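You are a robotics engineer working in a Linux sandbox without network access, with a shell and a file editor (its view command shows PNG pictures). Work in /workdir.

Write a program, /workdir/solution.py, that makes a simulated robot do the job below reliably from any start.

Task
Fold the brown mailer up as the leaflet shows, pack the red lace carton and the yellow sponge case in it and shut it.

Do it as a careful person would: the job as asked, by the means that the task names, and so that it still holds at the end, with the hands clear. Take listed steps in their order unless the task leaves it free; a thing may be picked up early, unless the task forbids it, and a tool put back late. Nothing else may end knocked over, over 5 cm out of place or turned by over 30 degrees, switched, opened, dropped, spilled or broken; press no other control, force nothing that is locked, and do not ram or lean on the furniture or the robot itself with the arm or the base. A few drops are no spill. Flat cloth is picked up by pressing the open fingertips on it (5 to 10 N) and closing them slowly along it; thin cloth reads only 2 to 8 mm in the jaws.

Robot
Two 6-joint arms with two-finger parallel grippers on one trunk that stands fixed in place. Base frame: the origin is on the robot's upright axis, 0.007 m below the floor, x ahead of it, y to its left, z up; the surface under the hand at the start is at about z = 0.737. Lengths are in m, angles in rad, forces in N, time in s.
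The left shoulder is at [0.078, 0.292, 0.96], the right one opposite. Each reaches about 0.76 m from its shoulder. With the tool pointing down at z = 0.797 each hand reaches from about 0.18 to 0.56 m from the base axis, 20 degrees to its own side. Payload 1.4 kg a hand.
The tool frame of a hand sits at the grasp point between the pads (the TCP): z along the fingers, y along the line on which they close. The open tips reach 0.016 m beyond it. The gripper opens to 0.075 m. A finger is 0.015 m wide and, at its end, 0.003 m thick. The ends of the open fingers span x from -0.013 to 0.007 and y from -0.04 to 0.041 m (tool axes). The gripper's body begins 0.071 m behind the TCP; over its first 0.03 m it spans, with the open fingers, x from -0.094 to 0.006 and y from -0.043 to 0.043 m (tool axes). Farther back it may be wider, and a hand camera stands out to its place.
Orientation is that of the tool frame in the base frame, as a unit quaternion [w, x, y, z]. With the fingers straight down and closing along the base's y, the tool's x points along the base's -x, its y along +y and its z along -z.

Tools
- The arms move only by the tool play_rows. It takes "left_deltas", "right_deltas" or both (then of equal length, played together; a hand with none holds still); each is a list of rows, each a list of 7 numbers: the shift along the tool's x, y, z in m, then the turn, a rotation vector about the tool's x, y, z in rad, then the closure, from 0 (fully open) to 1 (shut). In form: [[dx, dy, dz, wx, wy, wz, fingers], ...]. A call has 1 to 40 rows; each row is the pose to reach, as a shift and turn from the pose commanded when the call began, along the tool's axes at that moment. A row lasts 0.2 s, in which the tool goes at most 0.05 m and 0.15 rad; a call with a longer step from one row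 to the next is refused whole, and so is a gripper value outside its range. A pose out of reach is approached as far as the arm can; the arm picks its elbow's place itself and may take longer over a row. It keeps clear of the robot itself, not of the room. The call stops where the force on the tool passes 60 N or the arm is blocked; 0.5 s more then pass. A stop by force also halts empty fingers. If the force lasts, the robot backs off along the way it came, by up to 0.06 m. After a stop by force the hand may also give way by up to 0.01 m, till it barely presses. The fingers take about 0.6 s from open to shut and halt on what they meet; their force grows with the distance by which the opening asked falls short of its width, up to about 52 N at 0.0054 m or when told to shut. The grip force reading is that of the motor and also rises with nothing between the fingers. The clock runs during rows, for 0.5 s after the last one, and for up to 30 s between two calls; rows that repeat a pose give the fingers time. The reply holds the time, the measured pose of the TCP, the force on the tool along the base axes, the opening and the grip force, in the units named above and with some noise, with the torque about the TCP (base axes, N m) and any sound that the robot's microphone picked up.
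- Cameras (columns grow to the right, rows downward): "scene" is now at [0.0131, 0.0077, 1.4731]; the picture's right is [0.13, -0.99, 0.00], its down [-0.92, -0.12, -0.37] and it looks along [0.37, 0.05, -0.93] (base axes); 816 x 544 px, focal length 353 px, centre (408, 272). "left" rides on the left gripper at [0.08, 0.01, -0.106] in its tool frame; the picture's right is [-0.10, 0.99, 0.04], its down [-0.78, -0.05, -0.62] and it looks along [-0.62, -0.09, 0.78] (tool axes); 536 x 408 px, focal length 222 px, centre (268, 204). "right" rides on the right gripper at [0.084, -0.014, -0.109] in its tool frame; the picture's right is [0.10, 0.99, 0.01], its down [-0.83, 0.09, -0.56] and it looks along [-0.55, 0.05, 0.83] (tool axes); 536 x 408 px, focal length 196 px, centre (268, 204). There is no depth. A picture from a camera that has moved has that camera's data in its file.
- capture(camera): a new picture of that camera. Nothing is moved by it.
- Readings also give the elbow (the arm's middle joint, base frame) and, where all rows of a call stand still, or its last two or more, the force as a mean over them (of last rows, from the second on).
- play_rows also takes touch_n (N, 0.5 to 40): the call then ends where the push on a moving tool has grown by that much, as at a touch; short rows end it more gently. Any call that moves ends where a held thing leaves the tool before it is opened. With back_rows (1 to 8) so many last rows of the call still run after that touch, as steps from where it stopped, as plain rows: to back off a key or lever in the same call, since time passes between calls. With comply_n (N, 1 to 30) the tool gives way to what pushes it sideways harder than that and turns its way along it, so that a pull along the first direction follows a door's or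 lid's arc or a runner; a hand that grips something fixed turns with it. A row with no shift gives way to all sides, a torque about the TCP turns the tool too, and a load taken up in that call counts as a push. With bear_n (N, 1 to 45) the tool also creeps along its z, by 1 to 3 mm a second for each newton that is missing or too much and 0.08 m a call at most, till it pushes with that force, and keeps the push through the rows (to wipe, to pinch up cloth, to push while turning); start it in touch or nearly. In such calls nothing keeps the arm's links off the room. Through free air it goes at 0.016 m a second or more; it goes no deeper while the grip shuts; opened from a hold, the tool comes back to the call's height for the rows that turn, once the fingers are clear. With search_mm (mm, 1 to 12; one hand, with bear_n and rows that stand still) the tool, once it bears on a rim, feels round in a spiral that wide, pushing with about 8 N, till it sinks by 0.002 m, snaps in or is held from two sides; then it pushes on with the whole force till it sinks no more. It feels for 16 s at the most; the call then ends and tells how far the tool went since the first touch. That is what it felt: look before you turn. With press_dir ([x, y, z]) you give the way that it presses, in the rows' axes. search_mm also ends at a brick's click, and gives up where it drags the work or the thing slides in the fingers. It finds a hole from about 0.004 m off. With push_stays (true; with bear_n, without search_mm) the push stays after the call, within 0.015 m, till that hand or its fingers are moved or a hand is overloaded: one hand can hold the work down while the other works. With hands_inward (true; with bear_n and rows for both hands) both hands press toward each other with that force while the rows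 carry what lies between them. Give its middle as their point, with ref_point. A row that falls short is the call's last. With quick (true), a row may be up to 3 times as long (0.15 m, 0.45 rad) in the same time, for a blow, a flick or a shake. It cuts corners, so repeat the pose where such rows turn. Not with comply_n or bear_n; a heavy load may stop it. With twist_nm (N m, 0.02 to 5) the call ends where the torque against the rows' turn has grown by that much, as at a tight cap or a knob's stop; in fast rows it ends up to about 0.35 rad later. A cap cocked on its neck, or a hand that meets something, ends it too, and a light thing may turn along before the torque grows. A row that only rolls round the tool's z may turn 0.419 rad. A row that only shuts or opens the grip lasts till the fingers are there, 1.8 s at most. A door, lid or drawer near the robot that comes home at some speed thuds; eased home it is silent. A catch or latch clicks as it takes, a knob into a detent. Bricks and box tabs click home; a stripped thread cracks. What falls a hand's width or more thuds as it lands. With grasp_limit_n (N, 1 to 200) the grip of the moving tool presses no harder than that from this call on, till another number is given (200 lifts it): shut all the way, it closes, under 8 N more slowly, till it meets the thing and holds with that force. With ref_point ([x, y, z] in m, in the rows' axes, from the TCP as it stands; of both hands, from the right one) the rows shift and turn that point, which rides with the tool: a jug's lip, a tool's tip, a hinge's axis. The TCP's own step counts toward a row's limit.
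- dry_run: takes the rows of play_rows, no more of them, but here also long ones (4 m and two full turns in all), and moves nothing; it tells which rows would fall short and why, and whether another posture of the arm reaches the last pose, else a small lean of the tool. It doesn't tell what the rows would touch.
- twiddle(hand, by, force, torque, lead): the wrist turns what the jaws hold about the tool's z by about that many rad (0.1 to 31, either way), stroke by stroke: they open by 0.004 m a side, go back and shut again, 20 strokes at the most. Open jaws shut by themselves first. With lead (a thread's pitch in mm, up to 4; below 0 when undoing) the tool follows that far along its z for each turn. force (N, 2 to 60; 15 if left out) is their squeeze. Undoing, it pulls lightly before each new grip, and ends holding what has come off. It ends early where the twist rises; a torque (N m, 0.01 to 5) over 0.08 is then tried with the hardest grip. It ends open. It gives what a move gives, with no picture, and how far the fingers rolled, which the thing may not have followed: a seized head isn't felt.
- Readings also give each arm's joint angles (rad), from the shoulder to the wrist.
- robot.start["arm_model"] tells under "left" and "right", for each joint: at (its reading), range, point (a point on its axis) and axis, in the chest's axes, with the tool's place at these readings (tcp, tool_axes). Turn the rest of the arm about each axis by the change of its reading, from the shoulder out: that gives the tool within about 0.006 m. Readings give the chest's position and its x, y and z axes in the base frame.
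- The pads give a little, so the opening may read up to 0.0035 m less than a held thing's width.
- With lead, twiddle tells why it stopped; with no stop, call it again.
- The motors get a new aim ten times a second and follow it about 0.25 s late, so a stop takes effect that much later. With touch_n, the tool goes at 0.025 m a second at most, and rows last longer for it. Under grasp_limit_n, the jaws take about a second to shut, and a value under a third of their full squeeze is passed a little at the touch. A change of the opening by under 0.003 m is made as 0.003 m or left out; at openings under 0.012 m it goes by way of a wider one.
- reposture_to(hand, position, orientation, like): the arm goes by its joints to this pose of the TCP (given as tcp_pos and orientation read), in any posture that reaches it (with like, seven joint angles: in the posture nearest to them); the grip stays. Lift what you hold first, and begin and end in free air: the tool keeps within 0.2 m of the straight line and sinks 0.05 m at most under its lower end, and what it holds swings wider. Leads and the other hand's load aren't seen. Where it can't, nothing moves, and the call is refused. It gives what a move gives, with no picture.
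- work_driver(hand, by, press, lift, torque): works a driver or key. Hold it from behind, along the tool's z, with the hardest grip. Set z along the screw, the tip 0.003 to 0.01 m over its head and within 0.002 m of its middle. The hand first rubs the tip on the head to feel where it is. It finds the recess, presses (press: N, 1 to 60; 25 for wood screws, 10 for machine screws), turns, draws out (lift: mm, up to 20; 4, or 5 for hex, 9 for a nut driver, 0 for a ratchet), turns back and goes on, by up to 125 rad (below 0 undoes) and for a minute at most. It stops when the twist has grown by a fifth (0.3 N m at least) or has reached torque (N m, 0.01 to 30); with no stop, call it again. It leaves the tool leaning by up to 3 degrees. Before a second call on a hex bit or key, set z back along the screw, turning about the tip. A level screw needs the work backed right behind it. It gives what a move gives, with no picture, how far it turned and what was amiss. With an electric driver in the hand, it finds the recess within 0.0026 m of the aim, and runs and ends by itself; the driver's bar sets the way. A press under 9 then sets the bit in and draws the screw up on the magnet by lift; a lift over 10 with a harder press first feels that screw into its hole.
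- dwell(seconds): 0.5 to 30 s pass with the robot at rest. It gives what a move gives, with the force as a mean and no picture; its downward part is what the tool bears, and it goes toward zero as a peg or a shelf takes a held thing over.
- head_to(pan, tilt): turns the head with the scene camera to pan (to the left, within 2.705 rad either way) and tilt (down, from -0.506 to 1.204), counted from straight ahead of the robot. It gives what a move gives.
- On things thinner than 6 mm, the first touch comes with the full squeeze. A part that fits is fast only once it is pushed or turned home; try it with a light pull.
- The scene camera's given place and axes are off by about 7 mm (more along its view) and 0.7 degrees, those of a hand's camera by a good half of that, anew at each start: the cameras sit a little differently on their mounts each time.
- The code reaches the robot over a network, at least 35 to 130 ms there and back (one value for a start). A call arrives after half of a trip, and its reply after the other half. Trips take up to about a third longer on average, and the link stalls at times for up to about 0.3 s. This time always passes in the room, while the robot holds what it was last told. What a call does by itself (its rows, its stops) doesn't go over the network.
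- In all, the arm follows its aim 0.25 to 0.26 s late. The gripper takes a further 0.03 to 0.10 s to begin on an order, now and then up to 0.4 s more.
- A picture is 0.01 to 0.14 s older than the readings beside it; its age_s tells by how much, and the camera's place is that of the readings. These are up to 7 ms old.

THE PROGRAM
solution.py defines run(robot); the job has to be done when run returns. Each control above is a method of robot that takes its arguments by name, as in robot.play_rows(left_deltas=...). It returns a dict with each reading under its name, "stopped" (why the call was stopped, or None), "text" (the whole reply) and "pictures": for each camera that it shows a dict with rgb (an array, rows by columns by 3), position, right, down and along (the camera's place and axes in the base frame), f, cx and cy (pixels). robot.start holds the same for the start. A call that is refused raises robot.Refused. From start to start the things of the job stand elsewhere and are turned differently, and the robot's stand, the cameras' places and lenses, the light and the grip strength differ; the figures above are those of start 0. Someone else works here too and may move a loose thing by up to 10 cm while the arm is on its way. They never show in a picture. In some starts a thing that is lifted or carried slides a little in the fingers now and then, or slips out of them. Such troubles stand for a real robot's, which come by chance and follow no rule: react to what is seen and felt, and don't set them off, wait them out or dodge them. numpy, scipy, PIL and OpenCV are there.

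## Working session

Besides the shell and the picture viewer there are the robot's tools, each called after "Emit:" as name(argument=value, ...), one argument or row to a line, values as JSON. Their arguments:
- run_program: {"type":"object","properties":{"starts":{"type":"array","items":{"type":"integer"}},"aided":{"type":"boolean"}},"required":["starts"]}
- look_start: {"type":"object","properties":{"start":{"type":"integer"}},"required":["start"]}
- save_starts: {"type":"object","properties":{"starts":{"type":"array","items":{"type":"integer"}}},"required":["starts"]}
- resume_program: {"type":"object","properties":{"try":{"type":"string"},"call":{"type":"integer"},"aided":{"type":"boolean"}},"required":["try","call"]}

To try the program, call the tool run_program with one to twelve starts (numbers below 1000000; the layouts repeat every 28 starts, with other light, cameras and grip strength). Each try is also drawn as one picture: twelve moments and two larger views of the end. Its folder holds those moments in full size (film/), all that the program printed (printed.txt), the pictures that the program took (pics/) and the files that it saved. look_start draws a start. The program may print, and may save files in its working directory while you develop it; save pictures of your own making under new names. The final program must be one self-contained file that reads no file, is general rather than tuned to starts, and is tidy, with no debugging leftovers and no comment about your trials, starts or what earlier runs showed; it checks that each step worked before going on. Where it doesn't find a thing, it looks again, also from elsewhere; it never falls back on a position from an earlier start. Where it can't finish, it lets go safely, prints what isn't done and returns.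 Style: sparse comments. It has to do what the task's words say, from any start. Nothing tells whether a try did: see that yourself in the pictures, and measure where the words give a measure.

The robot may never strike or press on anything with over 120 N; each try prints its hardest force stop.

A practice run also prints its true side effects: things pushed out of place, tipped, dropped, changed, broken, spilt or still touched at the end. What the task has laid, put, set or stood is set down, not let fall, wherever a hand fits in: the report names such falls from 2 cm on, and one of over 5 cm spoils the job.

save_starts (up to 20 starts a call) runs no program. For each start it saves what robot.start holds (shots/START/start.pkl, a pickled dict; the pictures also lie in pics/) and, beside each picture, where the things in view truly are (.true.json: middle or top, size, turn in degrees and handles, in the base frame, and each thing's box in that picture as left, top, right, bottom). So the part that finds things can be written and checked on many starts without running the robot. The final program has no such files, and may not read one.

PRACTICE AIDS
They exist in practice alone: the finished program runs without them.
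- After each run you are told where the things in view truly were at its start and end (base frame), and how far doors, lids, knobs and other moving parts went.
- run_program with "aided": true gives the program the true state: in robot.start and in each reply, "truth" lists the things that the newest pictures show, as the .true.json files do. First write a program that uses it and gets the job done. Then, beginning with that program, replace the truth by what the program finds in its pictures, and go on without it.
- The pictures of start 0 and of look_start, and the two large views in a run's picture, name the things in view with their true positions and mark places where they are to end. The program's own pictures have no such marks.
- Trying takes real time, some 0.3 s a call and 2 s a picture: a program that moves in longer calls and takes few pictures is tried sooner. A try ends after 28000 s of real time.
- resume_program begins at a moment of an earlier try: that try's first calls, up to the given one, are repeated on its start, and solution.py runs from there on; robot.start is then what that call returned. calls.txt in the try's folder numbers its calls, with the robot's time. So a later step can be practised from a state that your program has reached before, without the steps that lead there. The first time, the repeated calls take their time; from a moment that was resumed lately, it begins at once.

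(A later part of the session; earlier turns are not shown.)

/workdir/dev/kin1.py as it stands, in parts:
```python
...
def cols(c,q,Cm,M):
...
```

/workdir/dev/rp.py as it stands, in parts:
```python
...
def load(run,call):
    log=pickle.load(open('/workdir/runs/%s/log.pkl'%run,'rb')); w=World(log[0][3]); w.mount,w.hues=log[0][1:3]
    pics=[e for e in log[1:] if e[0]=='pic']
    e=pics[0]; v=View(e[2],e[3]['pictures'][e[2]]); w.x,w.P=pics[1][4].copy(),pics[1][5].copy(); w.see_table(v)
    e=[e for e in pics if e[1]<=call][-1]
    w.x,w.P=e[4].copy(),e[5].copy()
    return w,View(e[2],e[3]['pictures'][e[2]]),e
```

```bash
cd /workdir; wc -c runs/153_*/printed.txt | tail -13; cat > dev/ends2.py <<'E'
import sys,glob,json,cv2,numpy as np
run=sys.argv[1]; cols=[]
def crop(f):
    d=json.load(open(f[:-3]+'json')); p=np.array([0.40,-0.02,0.77])-d['position']
    u=int(d['cx']+d['f']*(p@d['right'])/(p@d['along'])); v=int(d['cy']+d['f']*(p@d['down'])/(p@d['along']))
    return cv2.imread(f)[max(v-80,0):v+70,u-95:u+95]
for d in sorted(glob.glob('/workdir/runs/%s_*'%run)):
    fs=sorted(glob.glob(d+'/pics/*_scene.png'))
    def yellow(im):
        l=np.log(im.astype(float)+3); return ((l[...,0]-l[...,1]<-0.85)&(im[...,1]>70)).sum()
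    late=[crop(f) for f in fs[-14:]]; y=[yellow(i) for i in late]
    k=max(i for i in range(len(y)) if y[i]>0.7*max(y))
    a,b=(cv2.resize(i,(266,210),interpolation=cv2.INTER_CUBIC) for i in (late[k],late[-1]))
    cv2.putText(a,d[-3:],(3,16),0,0.6,(255,255,255),2); cols.append(np.vstack([a,b]))
while len(cols)%6: cols.append(0*cols[0])
cv2.imwrite('/tmp/ends_%s.png'%run,np.vstack([np.hstack(cols[i:i+6]) for i in range(0,len(cols),6)]))
E
python3 dev/ends2.py 153
```

```text
0 runs/153_start316/printed.txt
0 runs/153_start317/printed.txt
0 runs/153_start318/printed.txt
0 runs/153_start319/printed.txt
0 runs/153_start320/printed.txt
0 runs/153_start321/printed.txt
0 runs/153_start322/printed.txt
0 runs/153_start323/printed.txt
0 runs/153_start324/printed.txt
0 runs/153_start325/printed.txt
0 runs/153_start326/printed.txt
0 runs/153_start327/printed.txt
0 total
```

View /tmp/ends_153.png

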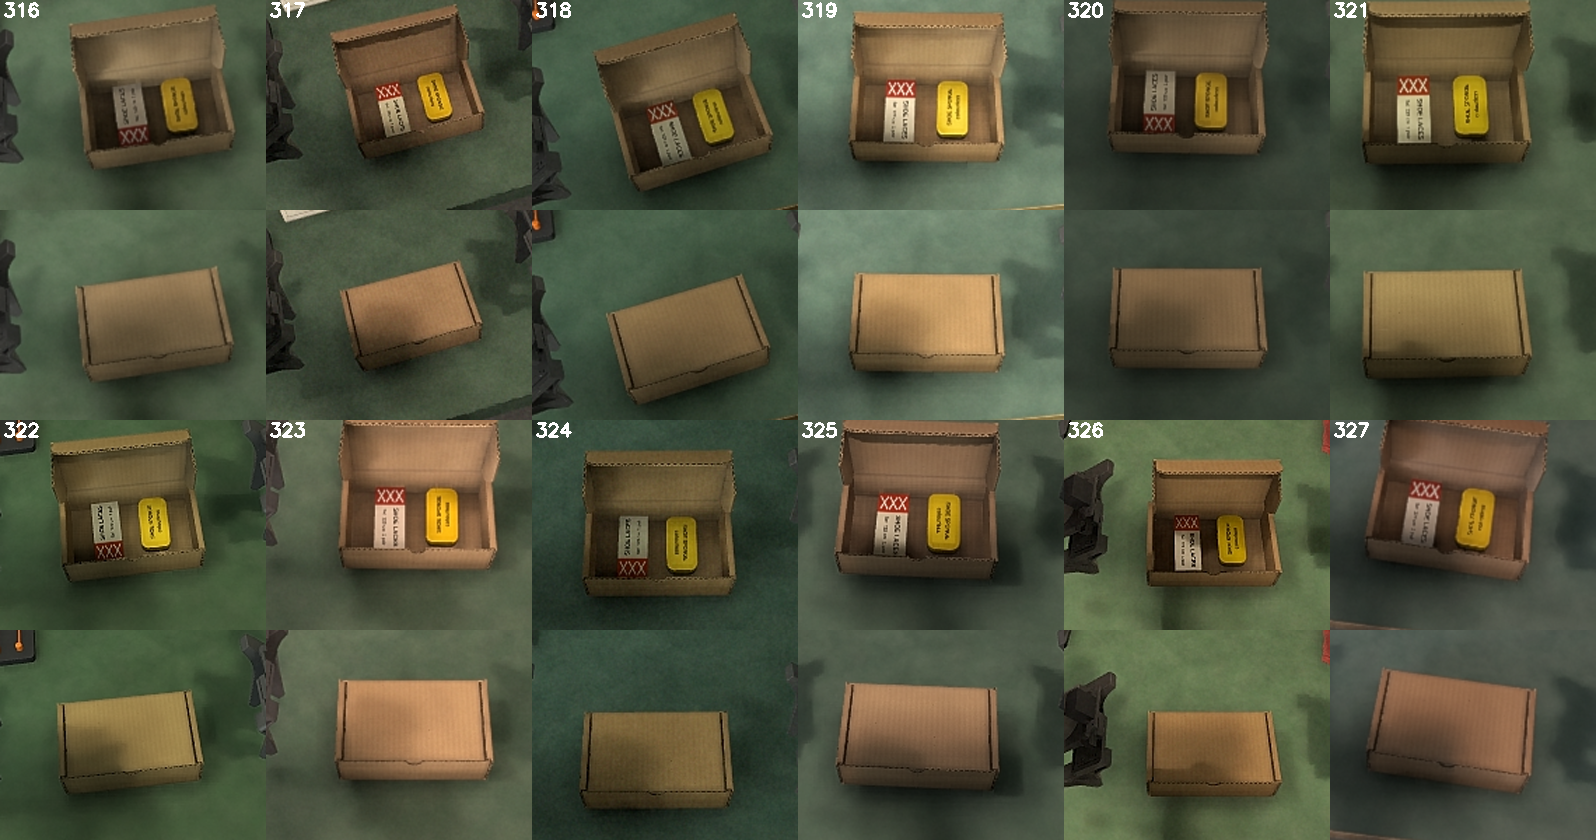

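Emit:
run_program(
  starts=[329,330,331,332,333,334,336,337,339,340,341,342],
)

```text
start 329: the program ran to its end; ended at 635 s after 285 calls; force stops 0; side effects: none; picture: runs/154_start329/film.png
truly, at the start (base frame, m): brown mailer middle [0.415, -0.007, 0.727], turned -91.0 degrees; red lace carton middle [0.452, 0.404, 0.734], turned 175.0 degrees; brown mailer inside top [0.419, -0.007, 0.728], turned -91.0 degrees; yellow sponge case middle [0.422, -0.31, 0.734], turned -134.0 degrees; brown mailer left front ear middle [0.321, 0.13, 0.727], turned to -0.0 degrees (shut 90.0, open 0.0); brown mailer left inner wall middle [0.42, 0.202, 0.727], turned to 0.0 degrees (shut 90.0, open 0.0); brown mailer left wall top middle [0.419, 0.168, 0.727], turned to 0.0 degrees (shut 90.0, open 0.0); brown mailer right front ear middle [0.316, -0.14, 0.727], turned to -0.0 degrees (shut 90.0, open 0.0); brown mailer left outer wall middle [0.418, 0.133, 0.727], turned to 0.0 degrees (shut 90.0, open 0.0); brown mailer right outer wall middle [0.412, -0.147, 0.727], turned to 0.0 degrees (shut 90.0, open 0.0); brown mailer right wall top middle [0.412, -0.182, 0.727], turned to 0.0 degrees (shut 90.0, open 0.0); brown mailer right inner wall middle [0.411, -0.216, 0.727], turned to 0.0 degrees (shut 90.0, open 0.0); brown mailer front wall middle [0.318, -0.005, 0.727], turned to 0.0 degrees (shut 90.0, open 0.0); brown mailer left back ear middle [0.515, 0.126, 0.727], turned to 0.0 degrees (shut 90.0, open 0.0); brown mailer right back ear middle [0.509, -0.144, 0.727], turned to 0.0 degrees (shut 90.0, open 0.0); brown mailer back wall middle [0.513, -0.009, 0.727], turned to -0.0 degrees (shut 90.0, open 0.0)
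truly, at the end (base frame, m): brown mailer left wall top middle [0.416, 0.123, 0.79], turned to 91.1 degrees (shut 90.0, open 0.0); brown mailer left outer wall middle [0.416, 0.126, 0.759], turned to 89.6 degrees (shut 90.0, open 0.0); brown mailer left inner wall middle [0.416, 0.119, 0.759], turned to 88.2 degrees (shut 90.0, open 0.0); brown mailer left lid wing middle [0.416, 0.115, 0.764], turned to 89.1 degrees (shut 90.0, open 0.0); brown mailer right wall top middle [0.416, -0.087, 0.79], turned to 92.9 degrees (shut 90.0, open 0.0); brown mailer right outer wall middle [0.416, -0.091, 0.759], turned to 89.6 degrees (shut 90.0, open 0.0); brown mailer right inner wall middle [0.416, -0.083, 0.759], turned to 86.4 degrees (shut 90.0, open 0.0); brown mailer right lid wing middle [0.415, -0.079, 0.764], turned to 89.0 degrees (shut 90.0, open 0.0); brown mailer lid middle [0.416, 0.018, 0.788], turned to 90.8 degrees (shut 90.0, open 0.0); brown mailer front wall middle [0.349, 0.018, 0.758], turned to 89.2 degrees (shut 90.0, open 0.0); brown mailer tuck flap middle [0.352, 0.018, 0.757], turned to 88.8 degrees (shut 90.0, open 0.0)
truly, parts that move: brown mailer left front ear turns from 90 (shut) to 0 (open) degrees: -0 at the start, -65.4 to 149.5 on the way, 89.6 at the end; brown mailer left inner wall turns from 90 (shut) to 0 (open) degrees: 0 at the start, 0 to 111.5 on the way, 88.2 at the end; brown mailer left wall top turns from 90 (shut) to 0 (open) degrees: 0 at the start, 0 to 99.4 on the way, 91.1 at the end; brown mailer right front ear turns from 90 (shut) to 0 (open) degrees: -0 at the start, -65.4 to 146.8 on the way, 89.6 at the end; brown mailer left outer wall turns from 90 (shut) to 0 (open) degrees: 0 at the start, -0.1 to 90.4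 on the way, 89.6 at the end; brown mailer right outer wall turns from 90 (shut) to 0 (open) degrees: 0 at the start, -0.2 to 90.4 on the way, 89.6 at the end; brown mailer right wall top turns from 90 (shut) to 0 (open) degrees: 0 at the start, 0 to 99.1 on the way, 92.9 at the end; brown mailer right inner wall turns from 90 (shut) to 0 (open) degrees: 0 at the start, 0 to 101.1 on the way, 86.4 at the end

start 330: the program ran to its end; ended at 700 s after 318 calls; force stops 0; side effects: none; picture: runs/154_start330/film.png
truly, at the start (base frame, m): brown mailer middle [0.407, 0.075, 0.733], turned -114.0 degrees; red lace carton middle [0.37, 0.448, 0.74], turned 97.0 degrees; brown mailer inside top [0.411, 0.073, 0.734], turned -114.0 degrees; yellow sponge case middle [0.367, -0.324, 0.74], turned 138.0 degrees; brown mailer right wall top middle [0.335, -0.085, 0.733], turned to 0.0 degrees (shut 90.0, open 0.0); brown mailer right inner wall middle [0.321, -0.116, 0.733], turned to 0.0 degrees (shut 90.0, open 0.0); brown mailer right outer wall middle [0.349, -0.053, 0.733], turned to 0.0 degrees (shut 90.0, open 0.0); brown mailer right front ear middle [0.263, -0.009, 0.733], turned to -0.0 degrees (shut 90.0, open 0.0); brown mailer right back ear middle [0.44, -0.088, 0.733], turned to 0.0 degrees (shut 90.0, open 0.0); brown mailer left front ear middle [0.374, 0.237, 0.733], turned to -0.0 degrees (shut 90.0, open 0.0); brown mailer front wall middle [0.318, 0.115, 0.733], turned to 0.0 degrees (shut 90.0, open 0.0); brown mailer left outer wall middle [0.465, 0.202, 0.733], turned to 0.0 degrees (shut 90.0, open 0.0); brown mailer left wall top middle [0.479, 0.234, 0.733], turned to 0.0 degrees (shut 90.0, open 0.0); brown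 mailer left inner wall middle [0.493, 0.265, 0.733], turned to 0.0 degrees (shut 90.0, open 0.0); brown mailer back wall middle [0.496, 0.034, 0.733], turned to -0.0 degrees (shut 90.0, open 0.0); brown mailer right lid wing middle [0.536, -0.116, 0.733], turned to 0.0 degrees (shut 90.0, open 0.0)
truly, at the end (base frame, m): brown mailer left wall top middle [0.365, 0.111, 0.796], turned to 91.1 degrees (shut 90.0, open 0.0); brown mailer left outer wall middle [0.365, 0.115, 0.764], turned to 89.6 degrees (shut 90.0, open 0.0); brown mailer left inner wall middle [0.366, 0.108, 0.765], turned to 88.2 degrees (shut 90.0, open 0.0); brown mailer left lid wing middle [0.366, 0.103, 0.77], turned to 89.1 degrees (shut 90.0, open 0.0); brown mailer right wall top middle [0.405, -0.095, 0.796], turned to 90.5 degrees (shut 90.0, open 0.0); brown mailer right outer wall middle [0.405, -0.099, 0.764], turned to 89.6 degrees (shut 90.0, open 0.0); brown mailer right inner wall middle [0.404, -0.092, 0.765], turned to 88.9 degrees (shut 90.0, open 0.0); lace stud middle [0.655, 0.429, 0.748], turned -89.0 degrees; lace stud middle [0.657, 0.345, 0.748], turned -89.0 degrees; lace stud middle [0.654, 0.471, 0.748], turned -89.0 degrees; brown mailer lid middle [0.385, 0.008, 0.793], turned to 90.9 degrees (shut 90.0, open 0.0); brown mailer front wall middle [0.319, -0.005, 0.764], turned to 89.2 degrees (shut 90.0, open 0.0); brown mailer tuck flap middle [0.322, -0.004, 0.763], turned to 88.7 degrees (shut 90.0, open 0.0); lace holder middle [0.686, 0.43, 0.738], turned -89.0 degrees; brown mailer back wall middle [0.45, 0.02, 0.764], turned to 91.2 degrees (shut 90.0, open 0.0)
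truly, parts that move: brown mailer right wall top turns from 90 (shut) to 0 (open) degrees: 0 at the start, 0 to 99.2 on the way, 90.5 at the end; brown mailer right inner wall turns from 90 (shut) to 0 (open) degrees: 0 at the start, 0 to 111.1 on the way, 88.9 at the end; brown mailer right outer wall turns from 90 (shut) to 0 (open) degrees: 0 at the start, 0 to 90.4 on the way, 89.6 at the end; brown mailer right front ear turns from 90 (shut) to 0 (open) degrees: -0 at the start, -33.6 to 145.8 on the way, 89.6 at the end; brown mailer right back ear turns from 90 (shut) to 0 (open) degrees: 0 at the start, 0 to 148.9 on the way, 89.6 at the end; brown mailer left front ear turns from 90 (shut) to 0 (open) degrees: -0 at the start, -33.6 to 149.5 on the way, 89.6 at the end; brown mailer front wall turns from 90 (shut) to 0 (open) degrees: 0 at the start, 0 to 148.3 on the way, 89.2 at the end; brown mailer left outer wall turns from 90 (shut) to 0 (open) degrees: 0 at the start, -0.4 to 90.4 on the way, 89.6 at the end

start 331: the program ran to its end; ended at 151 s after 86 calls; force stops 0; side effects: none; picture: runs/154_start331/film.png
truly, at the start (base frame, m): brown mailer middle [0.442, -0.106, 0.741], turned -64.0 degrees; red lace carton middle [0.484, 0.329, 0.748], turned 135.0 degrees; brown mailer inside top [0.445, -0.104, 0.742], turned -64.0 degrees; yellow sponge case middle [0.439, -0.432, 0.748], turned -118.0 degrees; brown mailer left inner wall middle [0.35, 0.082, 0.741], turned to 0.0 degrees (shut 90.0, open 0.0); brown mailer front wall middle [0.354, -0.149, 0.741], turned to 0.0 degrees (shut 90.0, open 0.0); brown mailer left wall top middle [0.365, 0.051, 0.741], turned to 0.0 degrees (shut 90.0, open 0.0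); brown mailer left outer wall middle [0.381, 0.02, 0.741], turned to 0.0 degrees (shut 90.0, open 0.0); brown mailer right front ear middle [0.414, -0.27, 0.741], turned to -0.0 degrees (shut 90.0, open 0.0); brown mailer left front ear middle [0.296, -0.027, 0.741], turned to -0.0 degrees (shut 90.0, open 0.0); brown mailer left back ear middle [0.47, 0.057, 0.741], turned to 0.0 degrees (shut 90.0, open 0.0); brown mailer right outer wall middle [0.503, -0.232, 0.741], turned to 0.0 degrees (shut 90.0, open 0.0); brown mailer right wall top middle [0.518, -0.263, 0.741], turned to 0.0 degrees (shut 90.0, open 0.0); brown mailer right inner wall middle [0.533, -0.294, 0.741], turned to 0.0 degrees (shut 90.0, open 0.0); brown mailer back wall middle [0.53, -0.063, 0.741], turned to -0.0 degrees (shut 90.0, open 0.0); brown mailer right back ear middle [0.588, -0.185, 0.741], turned to 0.0 degrees (shut 90.0, open 0.0)
truly, at the end (base frame, m): brown mailer middle [0.427, -0.047, 0.741], turned -89.0 degrees; red lace carton middle [0.484, 0.329, 0.748], turned 135.0 degrees; brown mailer inside top [0.431, -0.047, 0.742], turned -89.0 degrees; yellow sponge case middle [0.439, -0.432, 0.748], turned -118.0 degrees; brown mailer right inner wall middle [0.429, -0.256, 0.741], turned to 0.0 degrees (shut 90.0, open 0.0); brown mailer right front ear middle [0.331, -0.182, 0.741], turned to 0.3 degrees (shut 90.0, open 0.0); brown mailer right wall top middle [0.428, -0.222, 0.741], turned to -0.0 degrees (shut 90.0, open 0.0); brown mailer right outer wall middle [0.428, -0.187, 0.741], turned to 0.0 degrees (shut 90.0, open 0.0); brown mailer left inner wall middle [0.425, 0.162, 0.741], turned to 0.0 degrees (shut 90.0, open 0.0); brown mailer left wall top middle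 [0.425, 0.128, 0.741], turned to -0.0 degrees (shut 90.0, open 0.0); brown mailer right back ear middle [0.525, -0.181, 0.741], turned to 0.1 degrees (shut 90.0, open 0.0); brown mailer left front ear middle [0.329, 0.087, 0.741], turned to 0.0 degrees (shut 90.0, open 0.0); brown mailer left outer wall middle [0.425, 0.093, 0.741], turned to 0.0 degrees (shut 90.0, open 0.0); brown mailer front wall middle [0.329, -0.048, 0.741], turned to 0.0 degrees (shut 90.0, open 0.0); brown mailer left back ear middle [0.522, 0.074, 0.766], turned to 59.6 degrees (shut 90.0, open 0.0)
truly, parts that move: brown mailer left inner wall turns from 90 (shut) to 0 (open) degrees: 0 at the start, 0 to 0 on the way, 0 at the end; brown mailer front wall turns from 90 (shut) to 0 (open) degrees: 0 at the start, 0 to 0 on the way, 0 at the end; brown mailer left wall top turns from 90 (shut) to 0 (open) degrees: 0 at the start, 0 to 0 on the way, -0 at the end; brown mailer left outer wall turns from 90 (shut) to 0 (open) degrees: 0 at the start, 0 to 0 on the way, 0 at the end; brown mailer right front ear turns from 90 (shut) to 0 (open) degrees: -0 at the start, -0 to 0.5 on the way, 0.3 at the end; brown mailer left front ear turns from 90 (shut) to 0 (open) degrees: -0 at the start, -0 to -0 on the way, 0 at the end; brown mailer left back ear turns from 90 (shut) to 0 (open) degrees: 0 at the start, 0 to 151 on the way, 59.6 at the end; brown mailer right outer wall turns from 90 (shut) to 0 (open) degrees: 0 at the start, 0 to 0 on the way, 0 at the end
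Could not square the blank up: the left hand does not hold the back ear.
Not done: square the blank up; fold the other back ear; raise the back wall; raise the front wall; turn the front ears in; lock one side wall; lock the other side wall; pack the carton; pack the case; fold the left wing; fold the right wing; bend the tuck; shut the lid

start 332: the program ran to its end; ended at 657 s after 282 calls; force stops 0; side effects: none; picture: runs/154_start332/film.png
truly, at the start (base frame, m): brown mailer middle [0.313, 0.054, 0.723], turned -63.0 degrees; red lace carton middle [0.358, 0.349, 0.731], turned -138.0 degrees; brown mailer inside top [0.317, 0.056, 0.725], turned -63.0 degrees; yellow sponge case middle [0.409, -0.373, 0.731], turned 83.0 degrees; brown mailer left outer wall middle [0.25, 0.179, 0.723], turned to 0.0 degrees (shut 90.0, open 0.0); brown mailer left back ear middle [0.338, 0.219, 0.723], turned to 0.0 degrees (shut 90.0, open 0.0); brown mailer left wall top middle [0.234, 0.21, 0.723], turned to 0.0 degrees (shut 90.0, open 0.0); brown mailer left inner wall middle [0.218, 0.241, 0.723], turned to 0.0 degrees (shut 90.0, open 0.0); brown mailer back wall middle [0.401, 0.099, 0.723], turned to -0.0 degrees (shut 90.0, open 0.0); brown mailer left front ear middle [0.166, 0.13, 0.723], turned to -0.0 degrees (shut 90.0, open 0.0); brown mailer front wall middle [0.226, 0.01, 0.723], turned to 0.0 degrees (shut 90.0, open 0.0); brown mailer left lid wing middle [0.433, 0.251, 0.723], turned to 0.0 degrees (shut 90.0, open 0.0); brown mailer lid middle [0.487, 0.143, 0.723], turned to 0.0 degrees (shut 90.0, open 0.0); brown mailer right outer wall middle [0.377, -0.07, 0.723], turned to 0.0 degrees (shut 90.0, open 0.0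); brown mailer right back ear middle [0.461, -0.021, 0.723], turned to 0.0 degrees (shut 90.0, open 0.0); brown mailer right front ear middle [0.289, -0.11, 0.723], turned to -0.0 degrees (shut 90.0, open 0.0)
truly, at the end (base frame, m): red lace carton middle [0.425, 0.049, 0.734], turned 177.0 degrees; brown mailer left wall top middle [0.419, 0.113, 0.786], turned to 93.0 degrees (shut 90.0, open 0.0); brown mailer right wall top middle [0.407, -0.097, 0.786], turned to 90.9 degrees (shut 90.0, open 0.0); brown mailer left outer wall middle [0.419, 0.116, 0.755], turned to 89.6 degrees (shut 90.0, open 0.0); brown mailer right outer wall middle [0.406, -0.1, 0.755], turned to 89.6 degrees (shut 90.0, open 0.0); brown mailer left inner wall middle [0.419, 0.109, 0.755], turned to 86.3 degrees (shut 90.0, open 0.0); brown mailer right inner wall middle [0.407, -0.093, 0.755], turned to 88.4 degrees (shut 90.0, open 0.0); brown mailer right lid wing middle [0.407, -0.089, 0.76], turned to 89.1 degrees (shut 90.0, open 0.0); lace stud middle [0.622, 0.429, 0.738], turned -88.0 degrees; lace stud middle [0.623, 0.387, 0.738], turned -88.0 degrees; lace stud middle [0.62, 0.471, 0.738], turned -88.0 degrees; lace stud middle [0.624, 0.345, 0.738], turned -88.0 degrees; lace stud middle [0.625, 0.303, 0.738], turned -88.0 degrees; orange elastic lace middle [0.653, 0.43, 0.738]; orange elastic lace middle [0.654, 0.388, 0.738]; orange elastic lace middle [0.651, 0.472, 0.738]
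truly, parts that move: brown mailer left outer wall turns from 90 (shut) to 0 (open) degrees: 0 at the start, 0 to 90.4 on the way, 89.6 at the end; brown mailer left back ear turns from 90 (shut) to 0 (open) degrees: 0 at the start, 0 to 147.9 on the way, 89.6 at the end; brown mailer left wall top turns from 90 (shut) to 0 (open) degrees: 0 at the start, 0 to 99.2 on the way, 93 at the end; brown mailer left inner wall turns from 90 (shut) to 0 (open) degrees: 0 at the start, 0 to 111.3 on the way, 86.3 at the end; brown mailer back wall turns from 90 (shut) to 0 (open) degrees: -0 at the start, -0.5 to 91.2 on the way, 91.2 at the end; brown mailer left front ear turns from 90 (shut) to 0 (open) degrees: -0 at the start, -51.3 to 147.9 on the way, 89.6 at the end; brown mailer front wall turns from 90 (shut) to 0 (open) degrees: 0 at the start, 0 to 152.7 on the way, 89.2 at the end; brown mailer left lid wing turns from 90 (shut) to 0 (open) degrees: 0 at the start, 0 to 146.3 on the way, 89 at the end

start 333: the program ran to its end; ended at 631 s after 282 calls; force stops 0; side effects: none; picture: runs/154_start333/film.png
truly, at the start (base frame, m): brown mailer middle [0.339, -0.026, 0.727], turned -68.0 degrees; red lace carton middle [0.396, 0.353, 0.735], turned 77.0 degrees; brown mailer inside top [0.342, -0.025, 0.729], turned -68.0 degrees; yellow sponge case middle [0.34, -0.44, 0.735], turned 33.0 degrees; brown mailer right front ear middle [0.298, -0.187, 0.727], turned to -0.0 degrees (shut 90.0, open 0.0); brown mailer left outer wall middle [0.287, 0.104, 0.727], turned to 0.0 degrees (shut 90.0, open 0.0); brown mailer left wall top middle [0.274, 0.137, 0.727], turned to 0.0 degrees (shut 90.0, open 0.0); brown mailer left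 front ear middle [0.199, 0.064, 0.727], turned to -0.0 degrees (shut 90.0, open 0.0); brown mailer right outer wall middle [0.39, -0.156, 0.727], turned to 0.0 degrees (shut 90.0, open 0.0); brown mailer front wall middle [0.248, -0.062, 0.727], turned to 0.0 degrees (shut 90.0, open 0.0); brown mailer left inner wall middle [0.261, 0.168, 0.727], turned to 0.0 degrees (shut 90.0, open 0.0); brown mailer right wall top middle [0.403, -0.189, 0.727], turned to 0.0 degrees (shut 90.0, open 0.0); brown mailer right inner wall middle [0.416, -0.22, 0.727], turned to 0.0 degrees (shut 90.0, open 0.0); brown mailer left back ear middle [0.379, 0.135, 0.727], turned to 0.0 degrees (shut 90.0, open 0.0); brown mailer back wall middle [0.43, 0.01, 0.727], turned to -0.0 degrees (shut 90.0, open 0.0); brown mailer right back ear middle [0.478, -0.116, 0.727], turned to 0.0 degrees (shut 90.0, open 0.0)
truly, at the end (base frame, m): red lace carton middle [0.417, 0.027, 0.738], turned 1.0 degrees; brown mailer right wall top middle [0.408, -0.118, 0.79], turned to 90.6 degrees (shut 90.0, open 0.0); brown mailer right outer wall middle [0.408, -0.122, 0.759], turned to 89.6 degrees (shut 90.0, open 0.0); brown mailer right inner wall middle [0.408, -0.115, 0.759], turned to 88.7 degrees (shut 90.0, open 0.0); brown mailer right lid wing middle [0.408, -0.111, 0.764], turned to 89.1 degrees (shut 90.0, open 0.0); brown mailer left wall top middle [0.408, 0.092, 0.79], turned to 90.5 degrees (shut 90.0, open 0.0); brown mailer left outer wall middle [0.408, 0.095, 0.759], turned to 89.6 degrees (shut 90.0, open 0.0); brown mailer left inner wall middle [0.408, 0.088, 0.759], turned to 88.8 degrees (shut 90.0, open 0.0); lace stud middle [0.633, 0.379, 0.743], turned -91.0 degrees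; lace stud middle [0.634, 0.421, 0.743], turned -91.0 degrees; lace stud middle [0.633, 0.337, 0.743], turned -91.0 degrees; lace stud middle [0.632, 0.295, 0.743], turned -91.0 degrees; lace stud middle [0.632, 0.253, 0.743], turned -91.0 degrees; orange elastic lace middle [0.664, 0.378, 0.743]; orange elastic lace middle [0.665, 0.42, 0.743]; orange elastic lace middle [0.664, 0.336, 0.743]
truly, parts that move: brown mailer right front ear turns from 90 (shut) to 0 (open) degrees: -0 at the start, -47.7 to 148.6 on the way, 89.6 at the end; brown mailer left outer wall turns from 90 (shut) to 0 (open) degrees: 0 at the start, -0.2 to 90.4 on the way, 89.6 at the end; brown mailer left wall top turns from 90 (shut) to 0 (open) degrees: 0 at the start, 0 to 96.7 on the way, 90.5 at the end; brown mailer left front ear turns from 90 (shut) to 0 (open) degrees: -0 at the start, -47.7 to 147.4 on the way, 89.6 at the end; brown mailer right outer wall turns from 90 (shut) to 0 (open) degrees: 0 at the start, 0 to 90.3 on the way, 89.6 at the end; brown mailer front wall turns from 90 (shut) to 0 (open) degrees: 0 at the start, 0 to 151.8 on the way, 89.2 at the end; brown mailer left inner wall turns from 90 (shut) to 0 (open) degrees: 0 at the start, 0 to 110.5 on the way, 88.8 at the end; brown mailer right wall top turns from 90 (shut) to 0 (open) degrees: 0 at the start, 0 to 99.1 on the way, 90.6 at the end

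start 334: the program ran to its end; ended at 667 s after 299 calls; force stops 0; side effects: none; picture: runs/154_start334/film.png
truly, at the start (base frame, m): brown mailer middle [0.359, -0.021, 0.725], turned -50.0 degrees; red lace carton middle [0.343, 0.351, 0.732], turned -39.0 degrees; brown mailer inside top [0.362, -0.019, 0.726], turned -50.0 degrees; yellow sponge case middle [0.404, -0.387, 0.732], turned -86.0 degrees; brown mailer right front ear middle [0.372, -0.187, 0.725], turned to -0.0 degrees (shut 90.0, open 0.0); brown mailer left back ear middle [0.346, 0.144, 0.725], turned to 0.0 degrees (shut 90.0, open 0.0); brown mailer left outer wall middle [0.268, 0.086, 0.725], turned to 0.0 degrees (shut 90.0, open 0.0); brown mailer left wall top middle [0.246, 0.112, 0.725], turned to 0.0 degrees (shut 90.0, open 0.0); brown mailer left inner wall middle [0.224, 0.139, 0.725], turned to 0.0 degrees (shut 90.0, open 0.0); brown mailer right outer wall middle [0.449, -0.128, 0.725], turned to 0.0 degrees (shut 90.0, open 0.0); brown mailer front wall middle [0.284, -0.084, 0.725], turned to 0.0 degrees (shut 90.0, open 0.0); brown mailer right wall top middle [0.472, -0.155, 0.725], turned to 0.0 degrees (shut 90.0, open 0.0); brown mailer back wall middle [0.434, 0.042, 0.725], turned to -0.0 degrees (shut 90.0, open 0.0); brown mailer left lid wing middle [0.431, 0.197, 0.725], turned to 0.0 degrees (shut 90.0, open 0.0); brown mailer right inner wall middle [0.494, -0.181, 0.725], turned to 0.0 degrees (shut 90.0, open 0.0); brown mailer left front ear middle [0.198, 0.019, 0.725], turned to -0.0 degrees (shut 90.0, open 0.0)
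truly, at the end (base frame, m): brown mailer right wall top middle [0.437, -0.11, 0.788], turned to 93.1 degrees (shut 90.0, open 0.0); brown mailer left wall top middle [0.417, 0.099, 0.788], turned to 90.5 degrees (shut 90.0, open 0.0); brown mailer right outer wall middle [0.437, -0.114, 0.757], turned to 89.6 degrees (shut 90.0, open 0.0); brown mailer left outer wall middle [0.417, 0.103, 0.757], turned to 89.6 degrees (shut 90.0, open 0.0); brown mailer right inner wall middle [0.436, -0.106, 0.757], turned to 86.3 degrees (shut 90.0, open 0.0); brown mailer right lid wing middle [0.436, -0.103, 0.762], turned to 89.0 degrees (shut 90.0, open 0.0); lace stud middle [0.614, 0.417, 0.74], turned -85.0 degrees; lace stud middle [0.611, 0.459, 0.74], turned -85.0 degrees; brown mailer left inner wall middle [0.418, 0.095, 0.757], turned to 88.9 degrees (shut 90.0, open 0.0); brown mailer left lid wing middle [0.418, 0.091, 0.762], turned to 89.1 degrees (shut 90.0, open 0.0); lace stud middle [0.618, 0.376, 0.74], turned -85.0 degrees; lace stud middle [0.622, 0.334, 0.74], turned -85.0 degrees; lace stud middle [0.626, 0.292, 0.74], turned -85.0 degrees; orange elastic lace middle [0.649, 0.378, 0.74]; lace holder middle [0.649, 0.378, 0.73], turned -85.0 degrees; brown mailer front wall middle [0.36, -0.012, 0.756], turned to 89.2 degrees (shut 90.0, open 0.0)
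truly, parts that move: brown mailer right front ear turns from 90 (shut) to 0 (open) degrees: -0 at the start, -37.6 to 147.3 on the way, 89.6 at the end; brown mailer left back ear turns from 90 (shut) to 0 (open) degrees: 0 at the start, 0 to 149.9 on the way, 89.6 at the end; brown mailer left outer wall turns from 90 (shut) to 0 (open) degrees: 0 at the start, -0.2 to 90.3 on the way, 89.6 at the end; brown mailer left wall top turns from 90 (shut) to 0 (open) degrees: 0 at the start, 0 to 99 on the way, 90.5 at the end; brown mailer left inner wall turns from 90 (shut) to 0 (open) degrees: 0 at the start, 0 to 111.8 on the way, 88.9 at the end; brown mailer right outer wall turns from 90 (shut) to 0 (open) degrees: 0 at the start, 0 to 90.4 on the way, 89.6 at the end; brown mailer front wall turns from 90 (shut) to 0 (open) degrees: 0 at the start, 0 to 149.1 on the way, 89.2 at the end; brown mailer right wall top turns from 90 (shut) to 0 (open) degrees: 0 at the start, 0 to 95.6 on the way, 93.1 at the end

start 336: the program ran to its end; ended at 681 s after 301 calls; force stops 0; side effects: none; picture: runs/154_start336/film.png
truly, at the start (base frame, m): brown mailer middle [0.301, 0.052, 0.739], turned -75.0 degrees; red lace carton middle [0.296, 0.432, 0.746], turned -166.0 degrees; brown mailer inside top [0.305, 0.053, 0.74], turned -75.0 degrees; yellow sponge case middle [0.34, -0.282, 0.746], turned 173.0 degrees; brown mailer right front ear middle [0.243, -0.104, 0.739], turned to -0.0 degrees (shut 90.0, open 0.0); brown mailer right outer wall middle [0.338, -0.083, 0.739], turned to 0.0 degrees (shut 90.0, open 0.0); brown mailer front wall middle [0.207, 0.026, 0.739], turned to 0.0 degrees (shut 90.0, open 0.0); brown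 mailer right wall top middle [0.347, -0.117, 0.739], turned to 0.0 degrees (shut 90.0, open 0.0); brown mailer right inner wall middle [0.356, -0.15, 0.739], turned to 0.0 degrees (shut 90.0, open 0.0); brown mailer right back ear middle [0.43, -0.053, 0.739], turned to 0.0 degrees (shut 90.0, open 0.0); brown mailer back wall middle [0.396, 0.078, 0.739], turned to -0.0 degrees (shut 90.0, open 0.0); brown mailer left back ear middle [0.359, 0.207, 0.739], turned to 0.0 degrees (shut 90.0, open 0.0); brown mailer left wall top middle [0.255, 0.22, 0.739], turned to 0.0 degrees (shut 90.0, open 0.0); brown mailer left outer wall middle [0.264, 0.187, 0.739], turned to 0.0 degrees (shut 90.0, open 0.0); brown mailer left inner wall middle [0.246, 0.253, 0.739], turned to 0.0 degrees (shut 90.0, open 0.0); brown mailer left lid wing middle [0.458, 0.22, 0.739], turned to 0.0 degrees (shut 90.0, open 0.0)
truly, at the end (base frame, m): brown mailer left wall top middle [0.415, 0.115, 0.802], turned to 91.3 degrees (shut 90.0, open 0.0); brown mailer left outer wall middle [0.415, 0.118, 0.771], turned to 89.6 degrees (shut 90.0, open 0.0); brown mailer right wall top middle [0.424, -0.095, 0.802], turned to 91.4 degrees (shut 90.0, open 0.0); brown mailer left inner wall middle [0.415, 0.111, 0.771], turned to 88.1 degrees (shut 90.0, open 0.0); brown mailer left lid wing middle [0.415, 0.107, 0.776], turned to 89.1 degrees (shut 90.0, open 0.0); brown mailer right outer wall middle [0.424, -0.098, 0.771], turned to 89.6 degrees (shut 90.0, open 0.0); lace holder middle [0.599, 0.447, 0.744], turned -84.0 degrees; brown mailer right inner wall middle [0.424, -0.091, 0.771], turned to 87.9 degrees (shut 90.0, open 0.0); brown mailer right lid wing middle [0.424, -0.087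, 0.776], turned to 89.1 degrees (shut 90.0, open 0.0); lace stud middle [0.638, 0.367, 0.754], turned 96.0 degrees; brown mailer lid middle [0.42, 0.01, 0.799], turned to 90.9 degrees (shut 90.0, open 0.0); brown mailer front wall middle [0.353, 0.007, 0.77], turned to 89.3 degrees (shut 90.0, open 0.0); red t-shirt middle [0.705, -0.296, 0.769], its own corners (two of the hem, then the upper outer ends) [[0.627, -0.309, 0.739], [0.698, -0.293, 0.739], [0.765, -0.389, 0.738], [0.643, -0.226, 0.738]], the middle of its top edge [0.791, -0.31, 0.742], 20% lying open
truly, parts that move: brown mailer right front ear turns from 90 (shut) to 0 (open) degrees: -0 at the start, -34.6 to 148.8 on the way, 89.6 at the end; brown mailer right outer wall turns from 90 (shut) to 0 (open) degrees: 0 at the start, 0 to 90.4 on the way, 89.6 at the end; brown mailer front wall turns from 90 (shut) to 0 (open) degrees: 0 at the start, 0 to 148.5 on the way, 89.3 at the end; brown mailer right wall top turns from 90 (shut) to 0 (open) degrees: 0 at the start, 0 to 98.9 on the way, 91.4 at the end; brown mailer right inner wall turns from 90 (shut) to 0 (open) degrees: 0 at the start, 0 to 110.5 on the way, 87.9 at the end; brown mailer right back ear turns from 90 (shut) to 0 (open) degrees: 0 at the start, 0 to 146.6 on the way, 89.6 at the end; brown mailer back wall turns from 90 (shut) to 0 (open) degrees: -0 at the start, -0.3 to 91.2 on the way, 91.1 at the end; brown mailer left back ear turns from 90 (shut) to 0 (open) degrees: 0 at the start, 0 to 147.4 on the way, 89.6 at the end

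start 337: the program ran to its end; ended at 614 s after 279 calls; force stops 0; side effects: none; picture: runs/154_start337/film.png
truly, at the start (base frame, m): brown mailer middle [0.351, -0.013, 0.734], turned -95.0 degrees; red lace carton middle [0.405, 0.379, 0.741], turned 86.0 degrees; brown mailer inside top [0.355, -0.013, 0.735], turned -95.0 degrees; yellow sponge case middle [0.34, -0.344, 0.741], turned -156.0 degrees; brown mailer right outer wall middle [0.339, -0.153, 0.734], turned to 0.0 degrees (shut 90.0, open 0.0); brown mailer right wall top middle [0.336, -0.187, 0.734], turned to 0.0 degrees (shut 90.0, open 0.0); brown mailer right back ear middle [0.436, -0.156, 0.734], turned to 0.0 degrees (shut 90.0, open 0.0); brown mailer right inner wall middle [0.333, -0.222, 0.734], turned to 0.0 degrees (shut 90.0, open 0.0); brown mailer right front ear middle [0.243, -0.139, 0.734], turned to -0.0 degrees (shut 90.0, open 0.0); brown mailer left front ear middle [0.266, 0.129, 0.734], turned to -0.0 degrees (shut 90.0, open 0.0); brown mailer left outer wall middle [0.363, 0.126, 0.734], turned to 0.0 degrees (shut 90.0, open 0.0); brown mailer left wall top middle [0.366, 0.161, 0.734], turned to 0.0 degrees (shut 90.0, open 0.0); brown mailer back wall middle [0.449, -0.021, 0.734], turned to -0.0 degrees (shut 90.0, open 0.0); brown mailer left inner wall middle [0.369, 0.195, 0.734], turned to 0.0 degrees (shut 90.0, open 0.0); brown mailer right lid wing middle [0.536, -0.15, 0.734], turned to 0.0 degrees (shut 90.0, open 0.0); brown mailer front wall middle [0.254, -0.005, 0.734], turned to 0.0 degrees (shut 90.0, open 0.0)
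truly, at the end (base frame, m): brown mailer right wall top middle [0.413, -0.111, 0.797], turned to 93.0 degrees (shut 90.0, open 0.0); brown mailer left wall top middle [0.388, 0.098, 0.797], turned to 89.9 degrees (shut 90.0, open 0.0); brown mailer right outer wall middle [0.413, -0.114, 0.766], turned to 89.6 degrees (shut 90.0, open 0.0); brown mailer left outer wall middle [0.388, 0.101, 0.766], turned to 89.6 degrees (shut 90.0, open 0.0); brown mailer right inner wall middle [0.413, -0.107, 0.765], turned to 86.3 degrees (shut 90.0, open 0.0); brown mailer right lid wing middle [0.412, -0.103, 0.771], turned to 89.0 degrees (shut 90.0, open 0.0); brown mailer left inner wall middle [0.389, 0.094, 0.766], turned to 89.4 degrees (shut 90.0, open 0.0); brown mailer left lid wing middle [0.389, 0.09, 0.771], turned to 89.1 degrees (shut 90.0, open 0.0); brown mailer front wall middle [0.334, -0.014, 0.765], turned to 89.2 degrees (shut 90.0, open 0.0); brown mailer tuck flap middle [0.337, -0.014, 0.764], turned to 88.8 degrees (shut 90.0, open 0.0); brown mailer lid middle [0.401, -0.007, 0.794], turned to 90.8 degrees (shut 90.0, open 0.0); red t-shirt middle [0.704, -0.391, 0.764], its own corners (two of the hem, then the upper outer ends) [[0.624, -0.391, 0.734], [0.697, -0.386, 0.734], [0.747, -0.492, 0.733], [0.654, -0.311, 0.733]], the middle of its top edge [0.786, -0.418, 0.737], 20% lying open
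truly, parts that move: brown mailer right outer wall turns from 90 (shut) to 0 (open) degrees: 0 at the start, 0 to 90.4 on the way, 89.6 at the end; brown mailer right wall top turns from 90 (shut) to 0 (open) degrees: 0 at the start, 0 to 99 on the way, 93 at the end; brown mailer right back ear turns from 90 (shut) to 0 (open) degrees: 0 at the start, 0 to 145.5 on the way, 89.6 at the end; brown mailer right inner wall turns from 90 (shut) to 0 (open) degrees: 0 at the start, 0 to 110.5 on the way, 86.3 at the end; brown mailer right front ear turns from 90 (shut) to 0 (open) degrees: -0 at the start, -45.8 to 148.1 on the way, 89.6 at the end; brown mailer left front ear turns from 90 (shut) to 0 (open) degrees: -0 at the start, -45.8 to 148.7 on the way, 89.6 at the end; brown mailer left outer wall turns from 90 (shut) to 0 (open) degrees: 0 at the start, -0.1 to 90.4 on the way, 89.6 at the end; brown mailer left wall top turns from 90 (shut) to 0 (open) degrees: 0 at the start, 0 to 99.1 on the way, 89.9 at the end

start 339: the program ran to its end; ended at 647 s after 287 calls; force stops 0; side effects: none; picture: runs/154_start339/film.png
truly, at the start (base frame, m): brown mailer middle [0.34, -0.049, 0.731], turned -82.0 degrees; red lace carton middle [0.35, 0.299, 0.739], turned -67.0 degrees; brown mailer inside top [0.344, -0.049, 0.733], turned -82.0 degrees; yellow sponge case middle [0.362, -0.417, 0.739], turned -63.0 degrees; brown mailer left outer wall middle [0.319, 0.089, 0.731], turned to 0.0 degrees (shut 90.0, open 0.0); brown mailer right outer wall middle [0.36, -0.188, 0.731], turned to 0.0 degrees (shut 90.0, open 0.0); brown mailer right wall top middle [0.365, -0.222, 0.731], turned to 0.0 degrees (shut 90.0, open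 0.0); brown mailer left wall top middle [0.314, 0.124, 0.731], turned to 0.0 degrees (shut 90.0, open 0.0); brown mailer right inner wall middle [0.37, -0.256, 0.731], turned to 0.0 degrees (shut 90.0, open 0.0); brown mailer right front ear middle [0.264, -0.197, 0.731], turned to -0.0 degrees (shut 90.0, open 0.0); brown mailer left inner wall middle [0.309, 0.158, 0.731], turned to 0.0 degrees (shut 90.0, open 0.0); brown mailer left front ear middle [0.224, 0.07, 0.731], turned to -0.0 degrees (shut 90.0, open 0.0); brown mailer left back ear middle [0.416, 0.098, 0.731], turned to 0.0 degrees (shut 90.0, open 0.0); brown mailer right back ear middle [0.455, -0.168, 0.731], turned to 0.0 degrees (shut 90.0, open 0.0); brown mailer front wall middle [0.243, -0.064, 0.731], turned to 0.0 degrees (shut 90.0, open 0.0); brown mailer back wall middle [0.437, -0.035, 0.731], turned to -0.0 degrees (shut 90.0, open 0.0)
truly, at the end (base frame, m): red lace carton middle [0.409, 0.017, 0.742], turned -2.0 degrees; yellow sponge case middle [0.414, -0.064, 0.742], turned -2.0 degrees; brown mailer right wall top middle [0.395, -0.127, 0.794], turned to 90.7 degrees (shut 90.0, open 0.0); brown mailer right outer wall middle [0.395, -0.13, 0.763], turned to 89.6 degrees (shut 90.0, open 0.0); brown mailer right inner wall middle [0.395, -0.123, 0.763], turned to 88.6 degrees (shut 90.0, open 0.0); brown mailer right lid wing middle [0.395, -0.119, 0.768], turned to 89.1 degrees (shut 90.0, open 0.0); brown mailer left wall top middle [0.401, 0.083, 0.794], turned to 92.0 degrees (shut 90.0, open 0.0); brown mailer left outer wall middle [0.402, 0.086, 0.763], turned to 89.6 degrees (shut 90.0, open 0.0); brown mailer left inner wall middle [0.401, 0.079, 0.763], turned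 to 87.3 degrees (shut 90.0, open 0.0); brown mailer left lid wing middle [0.401, 0.075, 0.768], turned to 89.1 degrees (shut 90.0, open 0.0); lace stud middle [0.661, 0.367, 0.747], turned -92.0 degrees; brown mailer lid middle [0.399, -0.022, 0.792], turned to 90.9 degrees (shut 90.0, open 0.0); lace stud middle [0.66, 0.325, 0.747], turned -92.0 degrees; brown mailer front wall middle [0.331, -0.02, 0.763], turned to 89.2 degrees (shut 90.0, open 0.0); lace stud middle [0.659, 0.283, 0.747], turned -92.0 degrees; lace stud middle [0.658, 0.241, 0.747], turned -92.0 degrees
truly, parts that move: brown mailer left outer wall turns from 90 (shut) to 0 (open) degrees: 0 at the start, -0.1 to 90.5 on the way, 89.6 at the end; brown mailer right outer wall turns from 90 (shut) to 0 (open) degrees: 0 at the start, 0 to 90.4 on the way, 89.6 at the end; brown mailer right wall top turns from 90 (shut) to 0 (open) degrees: 0 at the start, 0 to 99.3 on the way, 90.7 at the end; brown mailer left wall top turns from 90 (shut) to 0 (open) degrees: 0 at the start, 0 to 99.3 on the way, 92 at the end; brown mailer right inner wall turns from 90 (shut) to 0 (open) degrees: 0 at the start, 0 to 111 on the way, 88.6 at the end; brown mailer right front ear turns from 90 (shut) to 0 (open) degrees: -0 at the start, -28.8 to 147.8 on the way, 89.6 at the end; brown mailer left inner wall turns from 90 (shut) to 0 (open) degrees: 0 at the start, 0 to 110.6 on the way, 87.3 at the end; brown mailer left front ear turns from 90 (shut) to 0 (open) degrees: -0 at the start, -28.8 to 148.9 on the way, 89.6 at the end

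start 340: the program ran to its end; ended at 774 s after 325 calls; force stops 0; side effects: none; picture: runs/154_start340/film.png
truly, at the start (base frame, m): brown mailer middle [0.458, -0.063, 0.737], turned -123.0 degrees; red lace carton middle [0.506, 0.242, 0.744], turned 134.0 degrees; brown mailer inside top [0.461, -0.065, 0.738], turned -123.0 degrees; yellow sponge case middle [0.483, -0.385, 0.744], turned 100.0 degrees; brown mailer right front ear middle [0.303, -0.124, 0.737], turned to -0.0 degrees (shut 90.0, open 0.0); brown mailer right outer wall middle [0.381, -0.18, 0.737], turned to 0.0 degrees (shut 90.0, open 0.0); brown mailer right wall top middle [0.362, -0.21, 0.737], turned to 0.0 degrees (shut 90.0, open 0.0); brown mailer right inner wall middle [0.344, -0.239, 0.737], turned to 0.0 degrees (shut 90.0, open 0.0); brown mailer front wall middle [0.375, -0.01, 0.737], turned to 0.0 degrees (shut 90.0, open 0.0); brown mailer right back ear middle [0.465, -0.229, 0.737], turned to 0.0 degrees (shut 90.0, open 0.0); brown mailer back wall middle [0.54, -0.116, 0.737], turned to -0.0 degrees (shut 90.0, open 0.0); brown mailer left front ear middle [0.45, 0.103, 0.737], turned to -0.0 degrees (shut 90.0, open 0.0); brown mailer right lid wing middle [0.556, -0.271, 0.737], turned to 0.0 degrees (shut 90.0, open 0.0); brown mailer left outer wall middle [0.534, 0.055, 0.737], turned to 0.0 degrees (shut 90.0, open 0.0); brown mailer lid middle [0.621, -0.169, 0.737], turned to 0.0 degrees (shut 90.0, open 0.0); brown mailer left wall top middle [0.553, 0.084, 0.737], turned to 0.0 degrees (shut 90.0, open 0.0)
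truly, at the end (base frame, m): red lace carton middle [0.452, -0.021, 0.747], turned 170.0 degrees; brown mailer right wall top middle [0.421, -0.162, 0.8], turned to 90.3 degrees (shut 90.0, open 0.0); brown mailer right front ear middle [0.384, -0.156, 0.768], turned to 89.6 degrees (shut 90.0, open 0.0); brown mailer right outer wall middle [0.42, -0.165, 0.769], turned to 89.6 degrees (shut 90.0, open 0.0); brown mailer right inner wall middle [0.421, -0.158, 0.769], turned to 89.0 degrees (shut 90.0, open 0.0); brown mailer right lid wing middle [0.422, -0.154, 0.774], turned to 89.1 degrees (shut 90.0, open 0.0); brown mailer right back ear middle [0.456, -0.168, 0.767], turned to 89.6 degrees (shut 90.0, open 0.0); brown mailer left wall top middle [0.454, 0.046, 0.8], turned to 91.1 degrees (shut 90.0, open 0.0); brown mailer lid middle [0.438, -0.058, 0.798], turned to 91.0 degrees (shut 90.0, open 0.0); brown mailer front wall middle [0.371, -0.048, 0.768], turned to 89.3 degrees (shut 90.0, open 0.0); brown mailer tuck flap middle [0.374, -0.048, 0.767], turned to 88.6 degrees (shut 90.0, open 0.0); brown mailer left outer wall middle [0.455, 0.049, 0.769], turned to 89.6 degrees (shut 90.0, open 0.0); brown mailer left inner wall middle [0.453, 0.042, 0.769], turned to 88.3 degrees (shut 90.0, open 0.0); brown mailer back wall middle [0.503, -0.069, 0.769], turned to 91.0 degrees (shut 90.0, open 0.0)
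truly, parts that move: brown mailer right front ear turns from 90 (shut) to 0 (open) degrees: -0 at the start, -45.4 to 148.1 on the way, 89.6 at the end; brown mailer right outer wall turns from 90 (shut) to 0 (open) degrees: 0 at the start, 0 to 90.4 on the way, 89.6 at the end; brown mailer right wall top turns from 90 (shut) to 0 (open) degrees: 0 at the start, 0 to 99.3 on the way, 90.3 at the end; brown mailer right inner wall turns from 90 (shut) to 0 (open) degrees: 0 at the start, 0 to 101.6 on the way, 89 at the end; brown mailer front wall turns from 90 (shut) to 0 (open) degrees: 0 at the start, -0.1 to 151.1 on the way, 89.3 at the end; brown mailer right back ear turns from 90 (shut) to 0 (open) degrees: 0 at the start, 0 to 145.8 on the way, 89.6 at the end; brown mailer back wall turns from 90 (shut) to 0 (open) degrees: -0 at the start, -0.2 to 91.2 on the way, 91 at the end; brown mailer left front ear turns from 90 (shut) to 0 (open) degrees: -0 at the start, -45.4 to 147.9 on the way, 89.6 at the end

start 341: the program ran to its end; ended at 686 s after 304 calls; force stops 0; side effects: none; picture: runs/154_start341/film.png
truly, at the start (base frame, m): brown mailer middle [0.338, -0.094, 0.727], turned -143.0 degrees; red lace carton middle [0.392, 0.267, 0.734], turned 66.0 degrees; brown mailer inside top [0.34, -0.097, 0.728], turned -143.0 degrees; yellow sponge case middle [0.331, -0.421, 0.734], turned 40.0 degrees; brown mailer right lid wing middle [0.36, -0.323, 0.727], turned to 0.0 degrees (shut 90.0, open 0.0); brown mailer left front ear middle [0.387, 0.065, 0.727], turned to -0.0 degrees (shut 90.0, open 0.0); brown mailer front wall middle [0.279, -0.016, 0.727], turned to 0.0 degrees (shut 90.0, open 0.0); brown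 mailer lid middle [0.455, -0.249, 0.727], turned to 0.0 degrees (shut 90.0, open 0.0); brown mailer right back ear middle [0.288, -0.252, 0.727], turned to 0.0 degrees (shut 90.0, open 0.0); brown mailer back wall middle [0.397, -0.172, 0.727], turned to -0.0 degrees (shut 90.0, open 0.0); brown mailer tuck flap middle [0.511, -0.323, 0.727], turned to -0.0 degrees (shut 90.0, open 0.0); brown mailer left outer wall middle [0.449, -0.009, 0.727], turned to 0.0 degrees (shut 90.0, open 0.0); brown mailer left wall top middle [0.477, 0.012, 0.727], turned to 0.0 degrees (shut 90.0, open 0.0); brown mailer left inner wall middle [0.504, 0.032, 0.727], turned to 0.0 degrees (shut 90.0, open 0.0); brown mailer right outer wall middle [0.226, -0.178, 0.727], turned to 0.0 degrees (shut 90.0, open 0.0); brown mailer right wall top middle [0.198, -0.199, 0.727], turned to 0.0 degrees (shut 90.0, open 0.0)
truly, at the end (base frame, m): red lace carton middle [0.415, -0.017, 0.737], turned -2.0 degrees; brown mailer right wall top middle [0.404, -0.16, 0.79], turned to 90.9 degrees (shut 90.0, open 0.0); brown mailer right outer wall middle [0.404, -0.163, 0.759], turned to 89.6 degrees (shut 90.0, open 0.0); brown mailer right lid wing middle [0.404, -0.152, 0.764], turned to 89.1 degrees (shut 90.0, open 0.0); brown mailer right inner wall middle [0.404, -0.156, 0.759], turned to 88.5 degrees (shut 90.0, open 0.0); brown mailer left wall top middle [0.408, 0.05, 0.79], turned to 93.3 degrees (shut 90.0, open 0.0); brown mailer lid middle [0.407, -0.055, 0.788], turned to 90.9 degrees (shut 90.0, open 0.0); brown mailer front wall middle [0.339, -0.053, 0.758], turned to 89.2 degrees (shut 90.0, open 0.0); red t-shirt middle [0.629, -0.494, 0.757], its own corners (two of the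 hem, then the upper outer ends) [[0.55, -0.491, 0.727], [0.623, -0.489, 0.727], [0.669, -0.596, 0.727], [0.582, -0.412, 0.727]], the middle of its top edge [0.711, -0.524, 0.73], 20% lying open; brown mailer left outer wall middle [0.409, 0.054, 0.759], turned to 89.6 degrees (shut 90.0, open 0.0); lace stud middle [0.646, 0.343, 0.742], turned -95.0 degrees; brown mailer left inner wall middle [0.408, 0.047, 0.759], turned to 86.0 degrees (shut 90.0, open 0.0); lace stud middle [0.642, 0.301, 0.742], turned -95.0 degrees; lace stud middle [0.638, 0.259, 0.742], turned -95.0 degrees; brown mailer back wall middle [0.472, -0.056, 0.759], turned to 91.1 degrees (shut 90.0, open 0.0); lace stud middle [0.634, 0.217, 0.742], turned -95.0 degrees
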